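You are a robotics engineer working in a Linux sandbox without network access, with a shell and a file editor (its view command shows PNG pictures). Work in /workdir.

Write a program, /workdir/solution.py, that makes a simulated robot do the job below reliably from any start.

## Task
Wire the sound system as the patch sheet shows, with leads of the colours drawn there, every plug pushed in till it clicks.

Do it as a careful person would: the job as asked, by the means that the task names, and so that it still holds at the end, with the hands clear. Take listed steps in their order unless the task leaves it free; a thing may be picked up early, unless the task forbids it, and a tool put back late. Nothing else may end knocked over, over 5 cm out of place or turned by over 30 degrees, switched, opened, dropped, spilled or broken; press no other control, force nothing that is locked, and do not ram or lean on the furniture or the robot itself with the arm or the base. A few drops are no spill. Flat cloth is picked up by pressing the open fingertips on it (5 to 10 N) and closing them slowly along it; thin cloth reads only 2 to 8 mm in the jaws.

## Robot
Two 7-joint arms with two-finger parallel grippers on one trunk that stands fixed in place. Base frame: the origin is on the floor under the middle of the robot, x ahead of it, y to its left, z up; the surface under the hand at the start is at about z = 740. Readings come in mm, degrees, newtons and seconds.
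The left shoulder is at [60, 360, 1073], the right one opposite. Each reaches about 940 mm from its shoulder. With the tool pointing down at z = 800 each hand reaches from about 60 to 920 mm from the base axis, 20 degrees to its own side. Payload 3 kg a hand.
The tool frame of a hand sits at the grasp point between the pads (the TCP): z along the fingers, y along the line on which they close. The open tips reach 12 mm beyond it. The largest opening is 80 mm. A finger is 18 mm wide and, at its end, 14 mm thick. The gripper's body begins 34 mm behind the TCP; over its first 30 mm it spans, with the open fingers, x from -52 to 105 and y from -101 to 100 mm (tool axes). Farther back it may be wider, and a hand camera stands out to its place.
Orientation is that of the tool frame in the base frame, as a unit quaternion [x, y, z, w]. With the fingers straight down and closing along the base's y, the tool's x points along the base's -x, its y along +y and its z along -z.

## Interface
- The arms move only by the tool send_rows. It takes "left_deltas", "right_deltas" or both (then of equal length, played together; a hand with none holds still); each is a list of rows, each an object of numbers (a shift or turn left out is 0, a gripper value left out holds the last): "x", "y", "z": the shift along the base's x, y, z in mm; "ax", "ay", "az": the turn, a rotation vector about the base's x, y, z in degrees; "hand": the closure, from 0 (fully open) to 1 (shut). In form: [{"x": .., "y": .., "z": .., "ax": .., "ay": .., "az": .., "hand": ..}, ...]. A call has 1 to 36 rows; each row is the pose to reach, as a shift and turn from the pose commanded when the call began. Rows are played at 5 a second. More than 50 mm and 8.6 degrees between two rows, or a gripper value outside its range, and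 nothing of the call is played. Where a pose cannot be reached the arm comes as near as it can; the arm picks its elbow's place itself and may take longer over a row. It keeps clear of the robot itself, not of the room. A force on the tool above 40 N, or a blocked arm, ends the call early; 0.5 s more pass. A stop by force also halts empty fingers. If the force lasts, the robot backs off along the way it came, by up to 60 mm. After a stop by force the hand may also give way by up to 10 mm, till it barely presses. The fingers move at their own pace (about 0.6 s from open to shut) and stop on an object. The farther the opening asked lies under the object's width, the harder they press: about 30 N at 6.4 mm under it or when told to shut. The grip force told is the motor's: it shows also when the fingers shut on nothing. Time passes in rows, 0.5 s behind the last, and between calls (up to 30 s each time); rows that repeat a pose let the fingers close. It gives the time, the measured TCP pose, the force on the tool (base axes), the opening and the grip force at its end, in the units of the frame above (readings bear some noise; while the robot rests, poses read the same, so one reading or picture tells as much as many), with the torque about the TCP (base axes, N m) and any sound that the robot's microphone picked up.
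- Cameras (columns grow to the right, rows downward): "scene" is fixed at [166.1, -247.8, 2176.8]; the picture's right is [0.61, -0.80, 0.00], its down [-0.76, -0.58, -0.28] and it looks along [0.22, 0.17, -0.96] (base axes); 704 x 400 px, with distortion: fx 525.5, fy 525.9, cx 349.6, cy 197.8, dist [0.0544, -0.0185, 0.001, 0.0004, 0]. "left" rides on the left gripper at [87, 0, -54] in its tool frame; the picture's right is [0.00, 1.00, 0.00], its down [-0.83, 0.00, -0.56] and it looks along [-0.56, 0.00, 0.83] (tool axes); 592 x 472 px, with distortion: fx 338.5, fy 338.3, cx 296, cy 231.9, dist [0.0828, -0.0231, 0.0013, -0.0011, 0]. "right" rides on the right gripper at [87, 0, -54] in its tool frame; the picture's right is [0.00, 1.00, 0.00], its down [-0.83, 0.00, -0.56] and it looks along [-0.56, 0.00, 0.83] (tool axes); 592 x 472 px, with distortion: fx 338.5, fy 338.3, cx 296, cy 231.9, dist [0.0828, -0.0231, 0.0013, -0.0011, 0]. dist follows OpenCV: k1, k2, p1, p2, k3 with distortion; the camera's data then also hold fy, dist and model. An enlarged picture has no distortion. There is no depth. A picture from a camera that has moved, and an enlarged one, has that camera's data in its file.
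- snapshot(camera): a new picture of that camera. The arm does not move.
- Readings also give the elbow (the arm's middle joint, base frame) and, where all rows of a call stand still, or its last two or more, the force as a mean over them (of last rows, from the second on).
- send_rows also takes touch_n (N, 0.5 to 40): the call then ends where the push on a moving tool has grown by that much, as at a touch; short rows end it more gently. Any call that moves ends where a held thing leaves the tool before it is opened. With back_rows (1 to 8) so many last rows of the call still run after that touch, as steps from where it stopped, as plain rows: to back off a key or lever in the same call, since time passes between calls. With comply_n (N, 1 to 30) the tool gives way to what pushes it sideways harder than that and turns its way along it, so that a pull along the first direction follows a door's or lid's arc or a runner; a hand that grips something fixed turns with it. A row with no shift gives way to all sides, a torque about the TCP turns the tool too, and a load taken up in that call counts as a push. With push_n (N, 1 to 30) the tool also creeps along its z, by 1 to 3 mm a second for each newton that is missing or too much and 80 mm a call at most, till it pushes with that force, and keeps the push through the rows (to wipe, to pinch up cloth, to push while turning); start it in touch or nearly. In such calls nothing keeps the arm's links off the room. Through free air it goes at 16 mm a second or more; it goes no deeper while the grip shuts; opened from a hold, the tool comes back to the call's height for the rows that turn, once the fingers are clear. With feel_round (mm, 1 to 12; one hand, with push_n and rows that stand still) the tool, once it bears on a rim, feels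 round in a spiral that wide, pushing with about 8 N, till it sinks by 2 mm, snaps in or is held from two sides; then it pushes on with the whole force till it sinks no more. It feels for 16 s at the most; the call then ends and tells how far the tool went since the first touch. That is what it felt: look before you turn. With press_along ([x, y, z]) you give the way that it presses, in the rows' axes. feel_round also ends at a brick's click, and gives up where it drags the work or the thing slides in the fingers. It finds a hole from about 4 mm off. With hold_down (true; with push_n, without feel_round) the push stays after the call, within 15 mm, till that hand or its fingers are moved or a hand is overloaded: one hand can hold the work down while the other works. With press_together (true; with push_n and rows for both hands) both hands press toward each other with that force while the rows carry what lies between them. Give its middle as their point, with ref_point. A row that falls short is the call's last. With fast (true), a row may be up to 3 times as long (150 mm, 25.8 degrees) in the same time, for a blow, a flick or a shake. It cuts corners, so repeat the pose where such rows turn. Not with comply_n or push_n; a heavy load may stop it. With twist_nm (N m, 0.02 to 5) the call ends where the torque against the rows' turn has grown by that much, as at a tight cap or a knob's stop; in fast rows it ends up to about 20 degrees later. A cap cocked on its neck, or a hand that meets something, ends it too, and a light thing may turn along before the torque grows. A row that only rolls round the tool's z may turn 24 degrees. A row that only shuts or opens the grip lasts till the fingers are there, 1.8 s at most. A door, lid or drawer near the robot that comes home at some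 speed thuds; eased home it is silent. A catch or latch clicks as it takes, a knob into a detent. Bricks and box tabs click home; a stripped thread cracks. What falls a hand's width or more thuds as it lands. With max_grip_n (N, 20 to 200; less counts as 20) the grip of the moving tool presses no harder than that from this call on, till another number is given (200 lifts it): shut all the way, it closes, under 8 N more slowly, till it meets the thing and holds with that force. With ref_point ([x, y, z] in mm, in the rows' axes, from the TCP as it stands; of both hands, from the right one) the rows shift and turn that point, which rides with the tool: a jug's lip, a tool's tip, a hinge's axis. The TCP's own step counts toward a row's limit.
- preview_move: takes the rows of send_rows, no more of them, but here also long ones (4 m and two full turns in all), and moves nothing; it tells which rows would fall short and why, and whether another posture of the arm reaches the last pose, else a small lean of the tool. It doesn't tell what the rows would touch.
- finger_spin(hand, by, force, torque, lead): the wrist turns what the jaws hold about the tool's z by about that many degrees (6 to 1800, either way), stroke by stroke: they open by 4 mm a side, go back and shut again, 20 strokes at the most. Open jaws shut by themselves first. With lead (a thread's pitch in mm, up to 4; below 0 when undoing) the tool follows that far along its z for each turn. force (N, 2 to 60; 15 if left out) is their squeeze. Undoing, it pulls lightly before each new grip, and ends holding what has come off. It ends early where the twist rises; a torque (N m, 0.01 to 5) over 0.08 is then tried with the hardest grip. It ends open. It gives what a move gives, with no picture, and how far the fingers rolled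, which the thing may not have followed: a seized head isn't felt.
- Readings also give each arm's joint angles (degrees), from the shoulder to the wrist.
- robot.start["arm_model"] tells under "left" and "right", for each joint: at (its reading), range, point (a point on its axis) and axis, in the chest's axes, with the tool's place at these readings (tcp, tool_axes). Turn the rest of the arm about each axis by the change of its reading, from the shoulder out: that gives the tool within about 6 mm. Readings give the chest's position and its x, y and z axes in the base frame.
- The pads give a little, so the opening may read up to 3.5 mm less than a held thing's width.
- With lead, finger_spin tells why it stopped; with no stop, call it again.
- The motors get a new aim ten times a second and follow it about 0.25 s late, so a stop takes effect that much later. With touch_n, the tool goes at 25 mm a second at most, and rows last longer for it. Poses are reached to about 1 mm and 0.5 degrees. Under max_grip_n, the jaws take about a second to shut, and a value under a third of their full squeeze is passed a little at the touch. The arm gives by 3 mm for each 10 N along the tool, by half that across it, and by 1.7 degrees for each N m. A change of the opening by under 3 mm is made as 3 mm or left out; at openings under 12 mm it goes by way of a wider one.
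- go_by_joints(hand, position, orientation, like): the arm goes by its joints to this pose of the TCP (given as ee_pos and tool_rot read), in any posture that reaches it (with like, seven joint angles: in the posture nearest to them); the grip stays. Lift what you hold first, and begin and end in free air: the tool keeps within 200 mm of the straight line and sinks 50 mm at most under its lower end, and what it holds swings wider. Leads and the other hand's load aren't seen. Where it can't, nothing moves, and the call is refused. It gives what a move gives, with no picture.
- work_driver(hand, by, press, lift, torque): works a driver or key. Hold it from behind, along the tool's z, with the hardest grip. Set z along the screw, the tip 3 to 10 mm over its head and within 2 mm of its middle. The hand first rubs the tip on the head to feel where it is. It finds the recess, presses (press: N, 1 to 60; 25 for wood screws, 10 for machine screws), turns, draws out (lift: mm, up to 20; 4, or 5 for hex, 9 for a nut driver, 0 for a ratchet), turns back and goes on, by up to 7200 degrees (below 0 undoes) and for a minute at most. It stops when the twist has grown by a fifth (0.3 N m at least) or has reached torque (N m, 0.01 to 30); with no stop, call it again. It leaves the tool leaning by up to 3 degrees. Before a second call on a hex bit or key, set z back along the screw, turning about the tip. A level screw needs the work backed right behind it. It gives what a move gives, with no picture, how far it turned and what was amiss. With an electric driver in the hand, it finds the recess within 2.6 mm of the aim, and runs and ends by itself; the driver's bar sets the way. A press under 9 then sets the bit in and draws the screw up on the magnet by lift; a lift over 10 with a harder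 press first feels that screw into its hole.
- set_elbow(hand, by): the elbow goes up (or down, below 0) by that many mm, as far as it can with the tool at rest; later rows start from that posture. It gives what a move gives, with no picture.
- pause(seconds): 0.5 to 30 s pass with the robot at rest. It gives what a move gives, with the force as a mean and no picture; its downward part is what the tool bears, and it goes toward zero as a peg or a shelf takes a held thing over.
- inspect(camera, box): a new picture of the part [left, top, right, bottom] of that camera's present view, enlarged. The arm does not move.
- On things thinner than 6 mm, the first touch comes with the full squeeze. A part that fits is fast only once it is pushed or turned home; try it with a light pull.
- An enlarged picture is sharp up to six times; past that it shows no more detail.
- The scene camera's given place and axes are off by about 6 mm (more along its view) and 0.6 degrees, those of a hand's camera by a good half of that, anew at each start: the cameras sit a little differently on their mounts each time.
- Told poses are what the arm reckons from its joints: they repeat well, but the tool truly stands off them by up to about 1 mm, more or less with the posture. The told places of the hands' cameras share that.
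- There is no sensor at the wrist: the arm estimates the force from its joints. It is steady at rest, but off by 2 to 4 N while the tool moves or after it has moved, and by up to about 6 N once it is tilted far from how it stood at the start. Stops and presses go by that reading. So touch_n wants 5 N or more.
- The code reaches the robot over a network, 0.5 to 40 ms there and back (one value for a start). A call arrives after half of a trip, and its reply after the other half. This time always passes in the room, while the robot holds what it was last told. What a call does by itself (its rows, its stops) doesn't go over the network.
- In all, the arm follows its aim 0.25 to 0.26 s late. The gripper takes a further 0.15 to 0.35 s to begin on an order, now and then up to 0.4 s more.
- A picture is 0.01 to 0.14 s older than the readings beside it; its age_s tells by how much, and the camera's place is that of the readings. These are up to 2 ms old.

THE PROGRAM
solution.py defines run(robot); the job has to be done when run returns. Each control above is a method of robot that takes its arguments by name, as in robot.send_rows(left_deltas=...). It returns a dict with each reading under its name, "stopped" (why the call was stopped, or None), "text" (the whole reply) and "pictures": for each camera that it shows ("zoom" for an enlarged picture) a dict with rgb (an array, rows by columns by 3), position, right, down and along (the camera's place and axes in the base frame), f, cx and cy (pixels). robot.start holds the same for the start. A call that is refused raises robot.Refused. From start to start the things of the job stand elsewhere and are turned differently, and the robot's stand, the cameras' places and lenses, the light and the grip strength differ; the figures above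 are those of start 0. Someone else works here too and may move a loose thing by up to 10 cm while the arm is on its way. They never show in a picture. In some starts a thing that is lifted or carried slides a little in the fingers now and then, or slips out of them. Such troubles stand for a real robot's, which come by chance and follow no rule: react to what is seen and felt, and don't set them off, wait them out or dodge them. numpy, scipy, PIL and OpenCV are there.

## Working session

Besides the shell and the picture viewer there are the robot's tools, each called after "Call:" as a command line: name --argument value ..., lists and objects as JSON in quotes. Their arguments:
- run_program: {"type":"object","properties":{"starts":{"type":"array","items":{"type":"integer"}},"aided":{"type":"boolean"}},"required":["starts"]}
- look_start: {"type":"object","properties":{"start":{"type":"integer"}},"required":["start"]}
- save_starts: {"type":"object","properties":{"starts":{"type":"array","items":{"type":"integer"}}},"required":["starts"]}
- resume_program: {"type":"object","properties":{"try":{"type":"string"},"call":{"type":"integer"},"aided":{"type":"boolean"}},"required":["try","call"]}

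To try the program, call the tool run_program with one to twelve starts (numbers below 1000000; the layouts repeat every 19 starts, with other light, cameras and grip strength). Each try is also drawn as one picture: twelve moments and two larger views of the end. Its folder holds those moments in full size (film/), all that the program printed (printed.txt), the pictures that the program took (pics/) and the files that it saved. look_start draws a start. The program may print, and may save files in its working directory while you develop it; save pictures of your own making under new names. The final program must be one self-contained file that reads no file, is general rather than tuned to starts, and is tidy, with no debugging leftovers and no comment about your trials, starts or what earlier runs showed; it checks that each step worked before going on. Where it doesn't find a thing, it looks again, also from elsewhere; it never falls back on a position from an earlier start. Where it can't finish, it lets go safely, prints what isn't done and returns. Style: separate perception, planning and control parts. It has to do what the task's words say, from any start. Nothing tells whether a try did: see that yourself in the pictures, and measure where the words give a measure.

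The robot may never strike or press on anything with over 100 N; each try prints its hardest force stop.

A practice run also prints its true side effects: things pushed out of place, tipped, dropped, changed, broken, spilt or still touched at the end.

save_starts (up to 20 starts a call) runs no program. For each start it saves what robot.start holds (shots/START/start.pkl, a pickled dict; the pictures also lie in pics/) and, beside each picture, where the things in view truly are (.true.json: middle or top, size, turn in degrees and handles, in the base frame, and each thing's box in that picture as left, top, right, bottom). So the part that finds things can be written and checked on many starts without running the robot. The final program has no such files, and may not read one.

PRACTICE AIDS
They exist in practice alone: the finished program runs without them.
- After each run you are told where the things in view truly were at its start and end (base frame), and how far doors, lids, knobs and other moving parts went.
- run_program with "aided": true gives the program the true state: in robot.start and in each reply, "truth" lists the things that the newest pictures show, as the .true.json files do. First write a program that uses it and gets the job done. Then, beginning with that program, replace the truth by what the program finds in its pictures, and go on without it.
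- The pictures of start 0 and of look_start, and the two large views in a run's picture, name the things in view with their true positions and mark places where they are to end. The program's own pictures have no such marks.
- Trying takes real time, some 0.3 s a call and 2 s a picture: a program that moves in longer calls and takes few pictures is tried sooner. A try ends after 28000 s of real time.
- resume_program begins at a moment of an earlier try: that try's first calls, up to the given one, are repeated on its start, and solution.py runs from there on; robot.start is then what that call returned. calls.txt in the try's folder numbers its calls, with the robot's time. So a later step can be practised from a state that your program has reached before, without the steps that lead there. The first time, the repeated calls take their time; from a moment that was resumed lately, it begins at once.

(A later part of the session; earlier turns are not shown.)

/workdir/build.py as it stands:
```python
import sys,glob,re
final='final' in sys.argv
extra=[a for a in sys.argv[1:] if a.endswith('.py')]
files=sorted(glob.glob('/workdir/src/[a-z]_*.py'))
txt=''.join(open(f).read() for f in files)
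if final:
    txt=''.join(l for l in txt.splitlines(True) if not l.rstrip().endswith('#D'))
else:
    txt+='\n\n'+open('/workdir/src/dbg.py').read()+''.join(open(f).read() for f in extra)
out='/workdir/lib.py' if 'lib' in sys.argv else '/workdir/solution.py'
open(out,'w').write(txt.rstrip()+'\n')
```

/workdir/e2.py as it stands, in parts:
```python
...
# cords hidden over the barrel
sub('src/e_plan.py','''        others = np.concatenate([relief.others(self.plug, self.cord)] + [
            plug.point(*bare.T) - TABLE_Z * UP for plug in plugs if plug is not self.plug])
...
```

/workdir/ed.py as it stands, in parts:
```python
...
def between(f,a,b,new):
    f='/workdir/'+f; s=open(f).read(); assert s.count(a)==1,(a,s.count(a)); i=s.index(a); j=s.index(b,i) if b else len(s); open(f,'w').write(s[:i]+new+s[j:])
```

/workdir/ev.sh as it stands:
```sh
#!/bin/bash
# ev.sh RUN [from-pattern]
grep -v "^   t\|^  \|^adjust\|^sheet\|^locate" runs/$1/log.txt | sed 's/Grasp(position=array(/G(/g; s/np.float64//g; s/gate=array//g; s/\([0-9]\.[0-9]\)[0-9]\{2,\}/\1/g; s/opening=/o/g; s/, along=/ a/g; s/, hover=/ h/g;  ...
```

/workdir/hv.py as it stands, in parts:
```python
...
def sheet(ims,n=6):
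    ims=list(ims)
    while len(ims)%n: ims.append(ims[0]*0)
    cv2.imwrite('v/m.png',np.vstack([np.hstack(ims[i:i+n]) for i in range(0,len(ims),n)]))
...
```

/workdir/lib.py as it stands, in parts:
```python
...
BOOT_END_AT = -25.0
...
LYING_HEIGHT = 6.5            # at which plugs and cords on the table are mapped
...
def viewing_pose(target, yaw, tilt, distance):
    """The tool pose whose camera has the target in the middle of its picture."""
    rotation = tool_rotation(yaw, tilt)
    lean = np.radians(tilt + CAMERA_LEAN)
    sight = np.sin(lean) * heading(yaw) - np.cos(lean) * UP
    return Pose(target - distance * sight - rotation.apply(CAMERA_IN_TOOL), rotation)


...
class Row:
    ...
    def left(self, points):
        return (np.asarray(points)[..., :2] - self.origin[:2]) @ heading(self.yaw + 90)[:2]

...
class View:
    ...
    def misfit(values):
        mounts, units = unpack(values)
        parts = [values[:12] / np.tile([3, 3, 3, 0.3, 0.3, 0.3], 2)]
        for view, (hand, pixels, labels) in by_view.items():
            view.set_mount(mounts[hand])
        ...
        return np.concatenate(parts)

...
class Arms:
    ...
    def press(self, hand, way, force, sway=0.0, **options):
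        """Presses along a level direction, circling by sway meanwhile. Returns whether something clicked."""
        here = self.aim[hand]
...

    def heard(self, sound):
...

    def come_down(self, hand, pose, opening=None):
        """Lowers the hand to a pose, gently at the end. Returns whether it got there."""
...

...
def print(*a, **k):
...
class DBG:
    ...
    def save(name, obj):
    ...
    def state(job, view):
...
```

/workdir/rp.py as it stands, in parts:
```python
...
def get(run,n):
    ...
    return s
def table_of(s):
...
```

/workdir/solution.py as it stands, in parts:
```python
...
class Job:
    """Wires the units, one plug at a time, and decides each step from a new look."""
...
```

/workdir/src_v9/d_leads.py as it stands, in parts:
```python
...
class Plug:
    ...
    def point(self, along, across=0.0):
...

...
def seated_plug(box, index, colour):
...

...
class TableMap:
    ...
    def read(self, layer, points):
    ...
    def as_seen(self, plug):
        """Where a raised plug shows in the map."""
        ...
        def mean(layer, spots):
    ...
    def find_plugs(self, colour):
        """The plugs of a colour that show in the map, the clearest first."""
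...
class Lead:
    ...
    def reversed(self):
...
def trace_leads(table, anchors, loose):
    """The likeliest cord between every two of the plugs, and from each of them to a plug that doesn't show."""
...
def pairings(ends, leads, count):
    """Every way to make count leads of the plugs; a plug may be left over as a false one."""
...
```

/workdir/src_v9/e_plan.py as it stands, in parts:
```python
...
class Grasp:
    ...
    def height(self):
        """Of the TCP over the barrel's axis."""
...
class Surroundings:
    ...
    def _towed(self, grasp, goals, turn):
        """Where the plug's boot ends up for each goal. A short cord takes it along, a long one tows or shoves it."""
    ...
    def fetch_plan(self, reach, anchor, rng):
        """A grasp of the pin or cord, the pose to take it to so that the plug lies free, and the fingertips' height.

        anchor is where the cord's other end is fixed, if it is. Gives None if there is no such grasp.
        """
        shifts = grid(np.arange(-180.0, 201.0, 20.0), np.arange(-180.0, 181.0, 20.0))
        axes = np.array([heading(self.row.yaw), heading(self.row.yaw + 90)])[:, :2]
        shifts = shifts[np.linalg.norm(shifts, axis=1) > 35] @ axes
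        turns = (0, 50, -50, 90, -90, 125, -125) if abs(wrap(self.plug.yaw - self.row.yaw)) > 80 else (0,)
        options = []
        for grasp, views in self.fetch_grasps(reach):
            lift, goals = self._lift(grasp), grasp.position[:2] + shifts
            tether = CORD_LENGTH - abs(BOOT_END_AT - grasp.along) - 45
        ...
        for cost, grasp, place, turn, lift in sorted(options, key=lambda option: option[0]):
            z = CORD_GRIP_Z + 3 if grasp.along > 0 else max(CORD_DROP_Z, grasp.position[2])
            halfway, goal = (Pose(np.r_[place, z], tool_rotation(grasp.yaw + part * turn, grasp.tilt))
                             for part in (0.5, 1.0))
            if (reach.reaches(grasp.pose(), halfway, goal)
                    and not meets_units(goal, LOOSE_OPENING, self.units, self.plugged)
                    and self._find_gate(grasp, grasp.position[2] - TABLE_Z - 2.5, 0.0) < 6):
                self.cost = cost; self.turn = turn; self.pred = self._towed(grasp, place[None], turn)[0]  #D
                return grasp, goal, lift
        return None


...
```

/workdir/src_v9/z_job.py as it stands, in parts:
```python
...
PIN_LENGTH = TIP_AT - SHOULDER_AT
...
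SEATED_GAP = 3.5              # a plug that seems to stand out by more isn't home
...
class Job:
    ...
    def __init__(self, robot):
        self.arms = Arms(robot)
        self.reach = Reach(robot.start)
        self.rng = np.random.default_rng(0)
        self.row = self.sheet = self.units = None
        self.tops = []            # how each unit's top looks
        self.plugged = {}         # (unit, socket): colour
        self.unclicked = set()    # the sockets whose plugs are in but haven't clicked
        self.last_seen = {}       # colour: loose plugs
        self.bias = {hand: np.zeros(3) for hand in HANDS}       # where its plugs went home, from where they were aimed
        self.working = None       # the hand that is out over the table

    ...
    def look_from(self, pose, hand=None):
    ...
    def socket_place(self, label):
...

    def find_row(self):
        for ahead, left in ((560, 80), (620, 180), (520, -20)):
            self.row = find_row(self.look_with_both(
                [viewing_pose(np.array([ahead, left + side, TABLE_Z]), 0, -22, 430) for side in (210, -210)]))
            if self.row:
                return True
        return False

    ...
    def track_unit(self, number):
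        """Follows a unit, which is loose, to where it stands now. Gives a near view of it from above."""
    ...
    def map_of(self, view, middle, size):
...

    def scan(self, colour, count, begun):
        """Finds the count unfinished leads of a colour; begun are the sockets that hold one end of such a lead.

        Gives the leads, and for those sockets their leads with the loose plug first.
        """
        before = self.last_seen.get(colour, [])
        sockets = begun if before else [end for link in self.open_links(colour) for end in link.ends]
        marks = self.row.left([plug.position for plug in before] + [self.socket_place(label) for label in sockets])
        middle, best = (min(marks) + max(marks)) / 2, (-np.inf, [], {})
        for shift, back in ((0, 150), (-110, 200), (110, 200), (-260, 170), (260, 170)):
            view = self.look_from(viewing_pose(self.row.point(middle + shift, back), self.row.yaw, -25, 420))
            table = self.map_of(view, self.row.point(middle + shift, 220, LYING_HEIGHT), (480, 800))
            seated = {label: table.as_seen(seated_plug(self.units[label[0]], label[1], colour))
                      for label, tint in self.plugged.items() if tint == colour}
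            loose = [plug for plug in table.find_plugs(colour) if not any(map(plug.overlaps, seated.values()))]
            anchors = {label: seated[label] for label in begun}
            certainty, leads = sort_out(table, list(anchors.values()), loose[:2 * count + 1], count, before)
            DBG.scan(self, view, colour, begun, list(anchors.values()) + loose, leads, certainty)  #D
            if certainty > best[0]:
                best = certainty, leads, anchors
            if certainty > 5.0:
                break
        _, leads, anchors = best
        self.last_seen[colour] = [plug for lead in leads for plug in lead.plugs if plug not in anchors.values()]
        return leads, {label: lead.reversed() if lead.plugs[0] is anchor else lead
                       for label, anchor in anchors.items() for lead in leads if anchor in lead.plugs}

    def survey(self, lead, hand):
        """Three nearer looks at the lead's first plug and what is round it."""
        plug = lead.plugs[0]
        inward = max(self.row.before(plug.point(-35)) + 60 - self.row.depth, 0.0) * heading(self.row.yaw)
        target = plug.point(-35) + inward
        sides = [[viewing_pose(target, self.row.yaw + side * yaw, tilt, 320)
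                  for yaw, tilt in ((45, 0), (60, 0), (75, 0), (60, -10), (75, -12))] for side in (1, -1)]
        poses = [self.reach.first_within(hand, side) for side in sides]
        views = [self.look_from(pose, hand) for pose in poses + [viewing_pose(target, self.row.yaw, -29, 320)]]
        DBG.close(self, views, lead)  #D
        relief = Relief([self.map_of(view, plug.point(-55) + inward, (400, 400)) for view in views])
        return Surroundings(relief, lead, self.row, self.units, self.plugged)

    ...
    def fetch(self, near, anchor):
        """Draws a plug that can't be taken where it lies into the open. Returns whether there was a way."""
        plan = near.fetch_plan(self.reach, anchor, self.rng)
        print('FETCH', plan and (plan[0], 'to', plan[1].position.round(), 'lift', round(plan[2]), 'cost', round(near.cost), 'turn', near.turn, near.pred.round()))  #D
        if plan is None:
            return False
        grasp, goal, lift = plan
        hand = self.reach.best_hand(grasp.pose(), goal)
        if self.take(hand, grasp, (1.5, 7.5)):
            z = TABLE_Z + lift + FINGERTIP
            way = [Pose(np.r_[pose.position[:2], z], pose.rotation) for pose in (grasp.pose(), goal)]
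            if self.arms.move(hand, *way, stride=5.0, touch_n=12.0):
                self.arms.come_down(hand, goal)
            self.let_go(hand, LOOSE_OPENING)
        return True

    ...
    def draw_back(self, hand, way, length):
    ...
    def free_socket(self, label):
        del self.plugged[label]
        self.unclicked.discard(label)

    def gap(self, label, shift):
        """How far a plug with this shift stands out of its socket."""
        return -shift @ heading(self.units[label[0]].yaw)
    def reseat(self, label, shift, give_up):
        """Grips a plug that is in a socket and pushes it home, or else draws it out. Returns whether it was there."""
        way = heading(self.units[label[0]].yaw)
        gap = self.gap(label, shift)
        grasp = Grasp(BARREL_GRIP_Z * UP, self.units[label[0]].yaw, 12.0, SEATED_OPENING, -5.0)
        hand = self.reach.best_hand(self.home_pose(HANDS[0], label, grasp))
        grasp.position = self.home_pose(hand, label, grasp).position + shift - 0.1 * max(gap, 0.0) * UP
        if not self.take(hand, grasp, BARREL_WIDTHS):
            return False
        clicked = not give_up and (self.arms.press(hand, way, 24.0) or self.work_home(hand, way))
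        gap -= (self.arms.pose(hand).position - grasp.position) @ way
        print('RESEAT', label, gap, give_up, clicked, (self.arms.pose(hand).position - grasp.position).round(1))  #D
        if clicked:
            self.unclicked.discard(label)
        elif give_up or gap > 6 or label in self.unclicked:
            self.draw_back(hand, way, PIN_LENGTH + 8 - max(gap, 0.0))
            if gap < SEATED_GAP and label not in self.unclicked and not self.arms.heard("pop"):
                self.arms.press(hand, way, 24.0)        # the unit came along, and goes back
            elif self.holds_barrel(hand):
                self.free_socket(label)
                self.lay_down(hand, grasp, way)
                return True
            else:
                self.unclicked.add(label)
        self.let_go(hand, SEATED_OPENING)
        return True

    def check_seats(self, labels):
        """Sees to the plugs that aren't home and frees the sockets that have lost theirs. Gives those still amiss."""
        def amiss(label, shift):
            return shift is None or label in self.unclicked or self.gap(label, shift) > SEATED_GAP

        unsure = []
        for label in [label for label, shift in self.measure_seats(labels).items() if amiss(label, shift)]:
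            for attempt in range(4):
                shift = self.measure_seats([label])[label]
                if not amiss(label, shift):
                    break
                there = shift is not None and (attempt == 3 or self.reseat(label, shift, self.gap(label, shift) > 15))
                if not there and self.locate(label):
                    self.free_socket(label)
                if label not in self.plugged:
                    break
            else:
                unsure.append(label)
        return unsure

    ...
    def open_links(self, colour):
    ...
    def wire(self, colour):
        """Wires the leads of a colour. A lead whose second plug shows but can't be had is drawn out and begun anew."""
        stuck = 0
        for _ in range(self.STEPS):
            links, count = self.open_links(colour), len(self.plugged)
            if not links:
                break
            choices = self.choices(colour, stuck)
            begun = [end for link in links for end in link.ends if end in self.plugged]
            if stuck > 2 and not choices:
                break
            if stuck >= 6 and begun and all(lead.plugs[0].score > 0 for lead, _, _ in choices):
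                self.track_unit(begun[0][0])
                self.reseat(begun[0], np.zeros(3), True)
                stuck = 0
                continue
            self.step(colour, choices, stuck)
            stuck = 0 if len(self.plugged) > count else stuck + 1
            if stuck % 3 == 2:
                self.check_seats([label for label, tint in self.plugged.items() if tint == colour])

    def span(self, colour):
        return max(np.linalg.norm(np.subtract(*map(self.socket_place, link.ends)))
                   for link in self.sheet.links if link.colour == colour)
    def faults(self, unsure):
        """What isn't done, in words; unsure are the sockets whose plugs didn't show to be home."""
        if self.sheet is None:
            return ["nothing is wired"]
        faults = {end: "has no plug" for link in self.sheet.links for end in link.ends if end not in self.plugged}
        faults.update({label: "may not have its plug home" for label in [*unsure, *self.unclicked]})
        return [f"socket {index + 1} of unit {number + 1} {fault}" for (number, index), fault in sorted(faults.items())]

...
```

```bash
cd /workdir; for f in $(grep -lE "^RESEAT \([0-9], [0-9]\) [-0-9.e]+ True" runs/0[2-4]*/log.txt); do echo $f; grep -A3 -E "^RESEAT \([0-9], [0-9]\) [-0-9.e]+ True" $f | cut -c1-220 | sed 's/ j\[[^]]*\]//'; done; ./ev.sh 040_start23 200 | tail -5; grep -n "pop" runs/040_start21/log.txt | cut -c1-200
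```

```text
runs/040_start21/log.txt
RESEAT (1, 4) 0.34945712801176015 True False [-0.4  0.8 -0.6]
   t2593.3 l n10 [623.3  91.1 792.5] e[-0.2  0.9  0.2] r[-0.   0.2 -0.1] F[0.0, -1.8, 1.3] w14.9  ['heard: pop']
   t2594.7 l n4 [608.1  91.9 792.7] e[-0.6  0.7 -0.5] r[-0.   0.2 -0.1] F[2.9, -0.5, 2.1] w14.9  
   t2595.4 l n1 [608.1  91.9 822. ] e[-0.4  0.8 -0.6] r[ 0.1  0.3 -0.2] F[2.2, -1.6, 2.1] w14.9  
--
RESEAT (1, 4) -0.6223728806762381 True False [ 0.6  0.1 -0.4]
   t3798.0 l n10 [627.7  88.3 792.3] e[ 0.7 -0.4 -0.1] r[-0.1 -0.1 -0.2] F[2.5, -1.1, 0.4] w14.5  ['heard: pop']
   t3799.3 l n4 [613.4  87.6 792.2] e[-0.2 -0.5 -0.3] r[-0.1 -0.2 -0.3] F[2.7, 1.0, -1.5] w14.5  
   t3800.2 l n1 [613.4  87.6 822. ] e[-0.3 -0.4 -0.8] r[-0.1 -0.1 -0.2] F[0.9, 1.7, -0.6] w14.5  
runs/040_start25/log.txt
RESEAT (2, 0) 0.11754001841255224 True False [-0.1 -0.1 -0.1]
   t1387.7 r n10 [ 530.  -174.1  792.2] e[-0.   0.4 -0.1] r[ 0.1 -0.1 -0.2] F[-0.8, -0.1, 2.5] w14.9  ['heard: pop', 'stops so far: 3, the hardest at 40 N']
   t1389.0 r n4 [ 515.  -173.6  792.1] e[0.1 0.1 0.2] r[ 0.1 -0.1 -0.2] F[-0.8, -1.7, 1.6] w14.9  ['stops so far: 3, the hardest at 40 N']
   t1389.8 r n1 [ 515.  -173.6  822. ] e[-0.5  0.2  0.2] r[ 0.1 -0.  -0.1] F[0.5, -0.8, 0.6] w14.9  ['stops so far: 3, the hardest at 40 N']
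--
RESEAT (1, 2) -0.059953510661292085 True False [ 0.1 -0.3  0.4]
   t3175.7 l n10 [529.4  37.5 792.8] e[0.6 0.3 0.7] r[-0.1 -0.1  0.1] F[-0.2, -0.7, 1.0] w14.9  ['heard: pop', 'stops so far: 5, the hardest at 40 N']
   t3177.1 l n4 [515.   37.9 793.5] e[-0.3 -0.2  0.3] r[0.  0.1 0.1] F[0.7, 0.1, -0.8] w14.9  ['stops so far: 5, the hardest at 40 N']
   t3177.8 l n1 [515.   37.9 822. ] e[-0.6  0.3 -0.3] r[0.  0.1 0.1] F[-0.2, 0.3, -0.5] w14.9  ['stops so far: 5, the hardest at 40 N']
runs/040_start28/log.txt
RESEAT (1, 5) -0.08427981829408816 True False [ 0.1  0.6 -0.1]
   t2442.6 r n10 [629.2 -56.2 791.5] e[0.1 0.6 0. ] r[0.1 0.1 0.3] F[0.7, 0.6, -0.9] w14.8  ['heard: pop']
   t2443.9 r n4 [614.3 -56.  791.5] e[0.8 0.1 0. ] r[0.1 0.1 0.1] F[1.2, 1.6, -0.3] w14.8  
   t2444.8 r n1 [614.3 -56.  822. ] e[ 0.2 -0.1  0. ] r[0.1 0.1 0.1] F[-0.3, -0.2, -1.0] w14.8  
--
RESEAT (1, 5) -0.1121775282363373 True False [ 0.1  0.2 -0.1]
   t2924.6 r n10 [628.8 -56.6 792. ] e[-0.1 -0.3  0.5] r[ 0.1  0.5 -0.1] F[0.8, 1.0, -1.2] w14.8  ['heard: pop']
   t2925.9 r n4 [613.7 -57.3 792.5] e[ 0.3 -0.3 -0.2] r[ 0.1  0.4 -0.1] F[0.3, 1.2, -0.8] w14.8  
   t2926.6 r n1 [613.7 -57.3 822. ] e[ 0.3 -1.2 -0.9] r[ 0.1  0.5 -0.1] F[-1.6, 0.3, -1.5] w14.8  
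--
RESEAT (1, 5) 0.8541799349789415 True False [-0.9  1.2  0.3]
   t3164.5 r n10 [629.1 -58.3 791.9] e[ 0.  -0.2 -0.4] r[-0.2  0.3 -0.1] F[-0.1, 1.1, -0.3] w14.8  ['heard: pop']
   t3165.8 r n4 [614.1 -58.9 791.5] e[ 0.2 -0.4 -0.3] r[-0.2  0.3 -0.1] F[0.1, 1.6, -0.4] w14.8  
   t3166.5 r n1 [614.1 -58.9 822. ] e[-1.  -0.7 -0.7] r[-0.2  0.3 -0.1] F[-0.5, 0.2, -1.8] w14.8  
runs/040_start32/log.txt
RESEAT (0, 2) -0.2951390328245264 True False [0.3 0.8 0.5]
   t938.2 l n10 [630.8 253.3 793.1] e[0.5 0.7 0.1] r[ 0.1 -0.1 -0.3] F[2.2, 0.5, -0.6] w14.7  ['heard: pop']
   t939.6 l n4 [616.3 253.8 793.2] e[ 0.2  0.9 -0.1] r[-0.  -0.1 -0.4] F[1.3, 0.5, -0.4] w14.7  
   t940.3 l n1 [616.3 253.8 822. ] e[-0.   0.8 -0.3] r[ 0.1 -0.  -0.3] F[1.2, 0.1, -2.1] w14.7  
--
RESEAT (0, 2) -0.20401456044555513 True False [ 0.2  0.3 -0.4]
   t2908.8 l n10 [630.  255.7 790.9] e[3.9 1.5 0.4] r[-0.2 -0.2 -0.3] F[10.4, 3.5, -0.2] w15.0  
   t2910.1 l n4 [630.  255.7 790.9] e[13.5 -0.9 -0.4] r[-0.2  0.4 -0.4] F[-9.1, -2.6, 1.5] w15.0 {'push_n': 24.0} 
   t2911.4 l n1 [643.5 254.8 790.5] e[-0.5  0.7  0.7] r[-0.   0.   0.5] F[1.4, 1.0, -0.8] w24.9  
--
RESEAT (0, 2) 0.07742419771723862 True False [-0.1 -0.1  1.3]
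   t3609.9 l n10 [608.  255.2 792.6] e[ 3.  -0.3  0.6] r[-0.2 -0.9 -0.5] F[9.5, 2.3, -0.9] w15.0  ['stops so far: 3, the hardest at 40 N']
   t3611.2 l n4 [608.  255.2 792.6] e[12.9 -2.6  0.2] r[-0.1 -0.1 -0.6] F[-8.7, 0.3, -0.9] w15.0 {'push_n': 24.0} ['stops so far: 3, the hardest at 40 N']
   t3612.5 l n1 [620.9 252.6 792.8] e[ 1.   2.1 -0.1] r[-0.2 -0.6 -0. ] F[0.4, -0.8, -1.6] w24.9  ['stops so far: 3, the hardest at 40 N']
--
RESEAT (0, 2) 0.04196053129541975 True False [-0.   0.4  0.4]
   t4035.2 l n10 [582.6 253.8 791.7] e[1.7 0.7 0.8] r[-0.  -0.3 -0. ] F[1.2, 2.1, 2.3] w15.0  ['stops so far: 14, the hardest at 40 N']
   t4036.6 l n4 [582.6 253.8 791.7] e[10.8 -1.4 -0.7] r[-0.   0.4 -0.1] F[-8.9, 0.7, 1.4] w15.0 {'push_n': 24.0} ['heard: pop', 'stops so far: 14, the hardest at 40 N']
   t4037.8 l n1 [593.4 252.4 791. ] e[0.9 1.  1.2] r[-0.2 -0.5 -0. ] F[0.8, 0.2, -1.0] w24.9  ['stops so far: 14, the hardest at 40 N']
runs/040_start36/log.txt
RESEAT (1, 3) 0.6258854804175559 True False [-0.6  0.9  0.6]
   t1145.6 l n10 [629.4 191.3 793.7] e[-0.   0.1  0.3] r[ 0.1 -0.2 -0.2] F[0.1, -0.4, -0.8] w14.5  ['heard: pop', 'stops so far: 1, the hardest at 40 N']
   t1147.0 l n4 [614.4 191.4 794. ] e[ 0.1 -0.2  0.3] r[ 0.1 -0.2 -0.2] F[-0.4, 1.2, -1.3] w14.5  ['stops so far: 1, the hardest at 40 N']
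   t1147.7 l n1 [614.4 191.4 822. ] e[-0.8 -0.2 -0.2] r[ 0.1 -0.1 -0.2] F[0.3, 0.1, -1.9] w14.5  ['stops so far: 1, the hardest at 40 N']
HELD 67 [ 1.5 -0.  -0.5] {'size': [16.0, 16.0, 74.0], 'yaw': -88.0, 'tilt': 89, 'foot_top_z': [780.0, 798.0]}
PUSH (3, 2) True True [ 0.7 -0.1 -2.7] [ 0.   -0.16 -0.6 ]
SEATS {(0, 2): [0.8, -1.0], (0, 1): [1.0, 0.0], (1, 1): [0.5, 0.0], (1, 0): [0.5, 0.0], (1, 3): [0.5, -0.5], (1, 2): [1.5, -1.0], (1, 4): [1.2, 0.0], (1, 5): [0.5, -1.5], (2, 1): [0.5, 0.0], (2, 0): [
All leads are wired.
SUMMARY {'STEP': 21, 'SCAN': 29, 'FETCH': 1, 'MISSED': 0, 'PUSH': 20, 'snap': 12, 'RESEAT': 0, 'SNAG': 0, 'TRACK': 0, 'pop': 0, 'thud': 1} real 2202
1276:   t2593.3 l n10 [623.3  91.1 792.5] e[-0.2  0.9  0.2] r[-0.   0.2 -0.1] F[0.0, -1.8, 1.3] w14.9 j[36, 36, -10, 117, 0, 17, 29]  ['heard: pop']
1874:   t3798.0 l n10 [627.7  88.3 792.3] e[ 0.7 -0.4 -0.1] r[-0.1 -0.1 -0.2] F[2.5, -1.1, 0.4] w14.5 j[28, 36, -3, 116, -12, 18, 38]  ['heard: pop']
2308:SUMMARY {'STEP': 62, 'SCAN': 102, 'FETCH': 16, 'MISSED': 1, 'PUSH': 40, 'snap': 13, 'RESEAT': 3, 'SNAG': 20, 'TRACK': 11, 'pop': 2, 'thud': 0} real 10390
```

```bash
cd /workdir; cat > p1.py <<'E'
from ed import *
between('src/d_leads.py','def sort_out(','''    options = [leads for leads in pairings(anchors''','''def misfit(leads, loose):
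    """How badly these leads account for the cords and for the loose plugs."""
    plugs = [plug for lead in leads for plug in lead.plugs]
    faint = sum(max(1.4 - plug.score, 0) for plug in plugs if plug in loose)
    left_over = sum(plug.score - 1.1 for plug in loose if plug not in plugs)
    return sum(lead.cost for lead in leads) + 6.0 * faint + 20.0 * left_over


def one_lead(table, pair, seated, loose, count):
    """How much likelier it is that a pair of the seated plugs are the ends of one of the count leads than not."""
    traced, best = trace_leads(table, seated, loose), {True: 200.0, False: 200.0}
    for unseen in range(count):
        for leads in pairings(seated + loose, traced, count - unseen):
            if set(seated) <= {plug for lead in leads for plug in lead.plugs}:
                joined = traced[frozenset(pair)] in leads
                best[joined] = min(best[joined], misfit(leads, loose) + 25.0 * unseen)
    return best[False] - best[True]


def sort_out(table, anchors, loose, count, before, expected):
    """Which plugs belong together. Gives how certain the answer is, and the leads.

    anchors are seated ends, before the plugs of the last look, and expected the places where an anchor's
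    partner is likely to have its boot.
    """
    def price(leads):
        begun = [plug for lead in leads if set(anchors) & set(lead.plugs) for plug in lead.plugs]
        untouched = [plug for lead in leads for plug in lead.plugs if anchors and plug not in begun]
        moved = sum(min([np.linalg.norm(plug.position - old.position) / 20 for old in before] + [1.5])
                    for plug in untouched)
        astray = min([np.linalg.norm(plug.point(BOOT_END_AT)[:2] - place) / 15
                      for plug in begun if plug not in anchors for place in expected] + [4.0])
        return misfit(leads, loose) + moved + astray

''')
E
cat ed.py; grep -n "misfit" src/*.py | cut -c1-150
```

```text
def sub(f,a,b):
    f='/workdir/'+f; s=open(f).read(); assert s.count(a)==1,(f,a,s.count(a)); open(f,'w').write(s.replace(a,b))
def between(f,a,b,new):
    f='/workdir/'+f; s=open(f).read(); assert s.count(a)==1,(a,s.count(a)); i=s.index(a); j=s.index(b,i) if b else len(s); open(f,'w').write(s[:i]+new+s[j:])
src/b_row.py:118:    def misfit(values):
src/b_row.py:135:    fit = optimize.least_squares(misfit, start, loss="soft_l1")
src/d_leads.py:285:        misfit = 0.003 * heights + 0.1 * np.maximum(heights - ceilings, 0) * lies_flat
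src/d_leads.py:290:            misfit += table.read(price.astype(np.float32), table.view.at_height(points, table.corner[2]))
src/d_leads.py:291:        cord = ndimage.uniform_filter1d(points[cheapest_way(misfit)], 3, axis=0, mode="nearest")
src/z_job.py:107:                mounts, units, misfit = adjust([sightings[k] + (label,) for k, label in labels.items()],
src/z_job.py:109:                print('adjust', len(sightings), len(labels), misfit, mounts, *units, sep='\n  ')  #D
src/z_job.py:110:                if misfit < 1.0:
```

```bash
cd /workdir; sed -i 's/def misfit(leads, loose)/def mismatch(leads, loose)/; s/misfit(leads, loose)/mismatch(leads, loose)/g' p1.py; cat >> p1.py <<'E'
sub('src/d_leads.py','''    anchors are seated ends, before the plugs of the last look, and expected the places where an anchor's
    partner is likely to have its boot.
''','''    anchors are seated ends, before the plugs of the last look, and fetched the places to which the boots of
    the anchors' partners have been drawn since.
''')
sub('src/d_leads.py','count, before, expected):','count, before, fetched):')
sub('src/d_leads.py','for place in expected]','for place in fetched]')

sub('src/e_plan.py','''        """A grasp of the pin or cord, the pose to take it to so that the plug lies free, and the fingertips' height.

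        anchor is where the cord's other end is fixed, if it is. Gives None if there is no such grasp.
''','''        """How to lay the plug free, or None. anchor is where the cord's other end is fixed, if it is.

        Gives a grasp of the pin or cord, the pose to take it to, the fingertips' height and where the boot will be.
''')
sub('src/e_plan.py','''                return grasp, goal, lift
''','''                return grasp, goal, lift, self._towed(grasp, place[None], turn)[0]
''')

sub('src/z_job.py','''        self.last_seen = {}       # colour: loose plugs
''','''        self.misplugged = set()   # and those whose plugs belong to another lead
        self.last_seen = {}       # colour: loose plugs
        self.fetched = {}         # colour: where plugs have been drawn since
''')
between('src/z_job.py','    def scan(self','    def survey(self','''    def look_at_leads(self, colour, middle):
        """Looks from one place after another. Yields the table's map, the colour's seated plugs and its loose ones."""
        for shift, back in ((0, 150), (-110, 200), (110, 200), (-260, 170), (260, 170)):
            view = self.look_from(viewing_pose(self.row.point(middle + shift, back), self.row.yaw, -25, 420))
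            table = self.map_of(view, self.row.point(middle + shift, 220, LYING_HEIGHT), (480, 800))
            seated = {label: table.as_seen(seated_plug(self.units[label[0]], label[1], colour))
                      for label in self.sockets_of(colour)}
            loose = [plug for plug in table.find_plugs(colour) if not any(map(plug.overlaps, seated.values()))]
            yield table, seated, loose

    def scan(self, colour, count, begun):
        """Finds the count unfinished leads of a colour; begun are the sockets that hold one end of such a lead.

        Gives the leads, and for those sockets their leads with the loose plug first.
        """
        before, fetched = self.last_seen.get(colour, []), self.fetched.pop(colour, [])
        sockets = begun if before else [end for link in self.open_links(colour) for end in link.ends]
        marks = self.row.left([plug.position for plug in before] + [self.socket_place(label) for label in sockets])
        best = -np.inf, [], {}
        for table, seated, loose in self.look_at_leads(colour, (min(marks) + max(marks)) / 2):
            anchors = {label: seated[label] for label in begun}
            certainty, leads = sort_out(table, list(anchors.values()), loose[:2 * count + 1], count, before, fetched)
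            DBG.scan(self, table.view, colour, begun, list(anchors.values()) + loose, leads, certainty)  #D
            if certainty > best[0]:
                best = certainty, leads, anchors
            if certainty > 5.0:
                break
        _, leads, anchors = best
        self.last_seen[colour] = [plug for lead in leads for plug in lead.plugs if plug not in anchors.values()]
        return leads, {label: lead.reversed() if lead.plugs[0] is anchor else lead
                       for label, anchor in anchors.items() for lead in leads if anchor in lead.plugs}

    def mixed_up(self, link):
        """Whether the plugs in a link's two sockets show to belong to different leads."""
        count, verdicts = sum(other.colour == link.colour for other in self.sheet.links), []
        middle = np.mean(self.row.left([self.socket_place(end) for end in link.ends]))
        for table, seated, loose in itertools.islice(self.look_at_leads(link.colour, middle), 3):
            pair, loose = [seated[end] for end in link.ends], loose[:2 * count + 1 - len(seated)]
            verdicts.append(one_lead(table, pair, list(seated.values()), loose, count))
            print('LINK', DBG.save('link', dict(DBG.state(self, table.view), colour=link.colour)), link.ends, len(loose), round(verdicts[-1], 1))  #D
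            if verdicts[-1] > 3.0:
                break
        return np.mean(verdicts) < -8.0

''')
sub('src/z_job.py','''    def find_row(self):
''','''    def sockets_of(self, colour):
        return [label for label, tint in self.plugged.items() if tint == colour]

    def find_row(self):
''')
sub('src/z_job.py','''        grasp, goal, lift = plan
''','''        grasp, goal, lift, boot = plan
''')
sub('src/z_job.py','''                self.arms.come_down(hand, goal)
''','''                self.arms.come_down(hand, goal)
                self.fetched[near.plug.colour] = [boot]
''')
sub('src/z_job.py','''        self.unclicked.discard(label)

    def gap(''','''        self.unclicked.discard(label)
        self.misplugged.discard(label)

    def gap(''')
sub('src/z_job.py','''            self.draw_back(hand, way, PIN_LENGTH + 8 - max(gap, 0.0))
            if gap < SEATED_GAP and label not in self.unclicked and not self.arms.heard("pop"):
                self.arms.press(hand, way, 24.0)        # the unit came along, and goes back
''','''            length = PIN_LENGTH + 8 - max(gap, 0.0)
            self.draw_back(hand, way, length)
            if gap < SEATED_GAP and label not in self.unclicked and not self.arms.heard("pop"):
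                self.draw_back(hand, way, -length)      # the unit came along, and goes back
''')
sub('src/z_job.py','''    def check_seats(self, labels):
''','''    def draw_out(self, label):
        self.track_unit(label[0])
        self.reseat(label, np.zeros(3), True)

    def start_over(self, colour):
        """Draws out all plugs of a colour but one. That one is in the smallest unit, which would slide most easily."""
        labels = sorted(self.sockets_of(colour), key=lambda label: self.units[label[0]].count)[1:]
        print('START OVER', labels)  #D
        self.misplugged.update(labels)
        self.last_seen.pop(colour, None)
        for label in 2 * labels:
            if label in self.misplugged:
                self.draw_out(label)

    def check_seats(self, labels):
''')
sub('src/z_job.py','''                self.track_unit(begun[0][0])
                self.reseat(begun[0], np.zeros(3), True)
''','''                self.draw_out(begun[0])
''')
sub('src/z_job.py','''            if stuck % 3 == 2:
                self.check_seats([label for label, tint in self.plugged.items() if tint == colour])
''','''            if stuck % 3 == 2:
                self.check_seats(self.sockets_of(colour))
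            if any(self.mixed_up(link) for link in links if link not in self.open_links(colour)):
                self.start_over(colour)
''')
sub('src/z_job.py','''        return [f"socket {index + 1}''','''        faults.update({label: "has a plug of the wrong lead" for label in self.misplugged})
        return [f"socket {index + 1}''')
E
python3 p1.py && python3 build.py lib; grep -n "class Link" -A5 src/c_sheet.py; grep -n "^@dataclass" -A1 src/c_sheet.py; grep -n "fetch_plan" *.py | cut -c1-100 | head; awk 'length>120 && !/#D/' src/[a-z]_*.py
cat > t32.py <<'E'
from rp import *
import re
def redo(run,ns,boot):
    for n in ns:
        s=get(run,n); tm=table_of(s)
        seated={l:tm.as_seen(seated_plug(s.units[l[0]],l[1],s.colour)) for l,c in s.plugged.items() if c==s.colour}
        loose=[p for p in tm.find_plugs(s.colour) if not any(map(p.overlaps,seated.values()))]
        A=[seated[l] for l in s.begun]; before=[Plug(p,y,0) for p,y in s.last_seen[s.colour]]
        for f in ([],[np.array(boot)]):
            c,L=sort_out(tm,A,loose[:5],2,before,f)
            print(run,n,len(f),round(c,1),[[p.position[:2].round() for p in l.plugs if p not in A] for l in L if A[0] in l.plugs])
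redo('043_start23',[46,47,48],[434,-126.])
for run,n in (('040_start23',51),('038_start175',36),('039_start194',34)):
    L=open(f'runs/{run}/log.txt').read().split(f'SCAN {n} ')[0]
    l=[l for l in L.split('\n') if l.startswith('FETCH')][-1]
    redo(run,[n,n+1,n+2],np.array(re.findall(r'[-\d.e]+',l.rsplit('array(',1)[1]),float))
for n in (53,55,58,72):
    s=get('043_start23',n); tm=table_of(s)
    seated={l:tm.as_seen(seated_plug(s.units[l[0]],l[1],2)) for l,c in s.plugged.items() if c==2}
    loose=[p for p in tm.find_plugs(2) if not any(map(p.overlaps,seated.values()))]
    print(n,one_lead(tm,[seated[(1,4)],seated[(3,1)]],list(seated.values()),loose[:5-len(seated)],2))
E
python3 t32.py
```

```text
6:class Link:
7-    """One line of the sheet: its colour (an index into the hues) and its sockets as (unit, socket)."""
8-    colour: int
9-    ends: tuple
10-
11-
5:@dataclass
6-class Link:
--
12:@dataclass
13-class Sheet:
final_v8.py:1188:    def fetch_plan(self, reach, anchor, rng):
final_v8.py:1635:        plan = near.fetch_plan(self.reach, anchor, self.rng)
lib.py:1273:    def fetch_plan(self, reach, anchor, rng):
lib.py:1759:        plan = near.fetch_plan(self.reach, anchor, self.rng)
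lib_old.py:1145:    def fetch_plan(self, reach, anchor, rng):
lib_old.py:1586:        plan = near.fetch_plan(self.reach, anchor, self.rng)
p2.py:78:    def fetch_plan(self, reach, anchor, rng):
rp.py:27:        plan=near.fetch_plan(reach,anchor,np.random.default_rng(0))
solution.py:1253:    def fetch_plan(self, reach, anchor, rng):
solution.py:1717:        plan = near.fetch_plan(self.reach, anchor, self.rng)
043_start23 46 0 0.1 [[array([ 453., -164.])]]
043_start23 46 1 2.6 [[array([ 453., -164.])]]
043_start23 47 0 0.1 [[array([ 452., -163.])]]
043_start23 47 1 2.7 [[array([ 452., -163.])]]
043_start23 48 0 0.4 [[array([ 393., -201.])]]
043_start23 48 1 2.0 [[array([ 454., -164.])]]
040_start23 51 0 0.0 [[array([ 454., -163.])]]
040_start23 51 1 2.7 [[array([ 454., -163.])]]
040_start23 52 0 0.9 [[array([ 398., -189.])]]
040_start23 52 1 1.8 [[array([ 454., -162.])]]
040_start23 53 0 1.0 [[array([ 455., -164.])]]
040_start23 53 1 3.7 [[array([ 455., -164.])]]
038_start175 36 0 0.2 [[array([ 451., -163.])]]
038_start175 36 1 3.0 [[array([ 451., -163.])]]
038_start175 37 0 0.5 [[array([ 450., -163.])]]
038_start175 37 1 3.4 [[array([ 450., -163.])]]
038_start175 38 0 0.0 [[array([ 396., -201.])]]
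038_start175 38 1 2.7 [[array([ 452., -165.])]]
039_start194 34 0 0.9 [[array([ 446., -165.])]]
039_start194 34 1 3.4 [[array([ 446., -165.])]]
039_start194 35 0 1.1 [[array([ 446., -165.])]]
039_start194 35 1 3.7 [[array([ 446., -165.])]]
039_start194 36 0 0.4 [[array([ 447., -167.])]]
039_start194 36 1 2.8 [[array([ 447., -167.])]]
53 -46.828182461108604
55 -48.14949090803359
58 -46.10645960034496
72 -47.68843190959624
```

```bash
cd /workdir; cat > t_mix.py <<'E'


_choices, _step, _mixed = Job.choices, Job.step, Job.mixed_up
def _capped(self, *a):
    if self.arms.reading["t"] > 1700: raise ValueError("time cap")
    return _step(self, *a)
Job.step = _capped
def _wrong(self, colour, stuck):
    if not hasattr(self, "todo"):
        r = np.random.default_rng(int(abs(self.arms.robot.start["left_ee_pos"][0]) * 10) + int(self.arms.robot.start["pictures"]["left"]["rgb"].sum() % 1000))
        self.todo = {int(r.integers(3))}
        self.skip = set(self.todo) if r.random() < 0.3 else set()
        print("FAULT plan", self.todo, self.skip)
    links = self.open_links(colour)
    if colour in self.todo and len(links) < 2:
        self.todo.discard(colour)
    missing = {end: other for link in links for end, other in (link.ends, link.ends[::-1]) if end in self.plugged}
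    if colour in self.todo and len(missing) == 1:
        leads, begun = self.scan(colour, 2, list(missing))
        mine = [lead.plugs[0] for lead in begun.values()]
        other = [lead for lead in leads if mine and mine[0] not in lead.plugs]
        if other:
            label = list(missing.values())[0]
            both = sorted([other[0], other[0].reversed()], key=lambda lead: np.linalg.norm(lead.plugs[0].position - self.socket_place(label)))
            print("FAULT wrong plug")
            return [(lead, label, None) for lead in both]
    return _choices(self, colour, stuck)
Job.choices = _wrong
def _skipping(self, link):
    self.todo.discard(link.colour)
    if link.colour in self.skip:
        self.skip.discard(link.colour)
        print("FAULT skipped check")
        return False
    return _mixed(self, link)
Job.mixed_up = _skipping
E
python3 build.py t_mix.py; python3 -m py_compile solution.py
```

```text
(no output)
```

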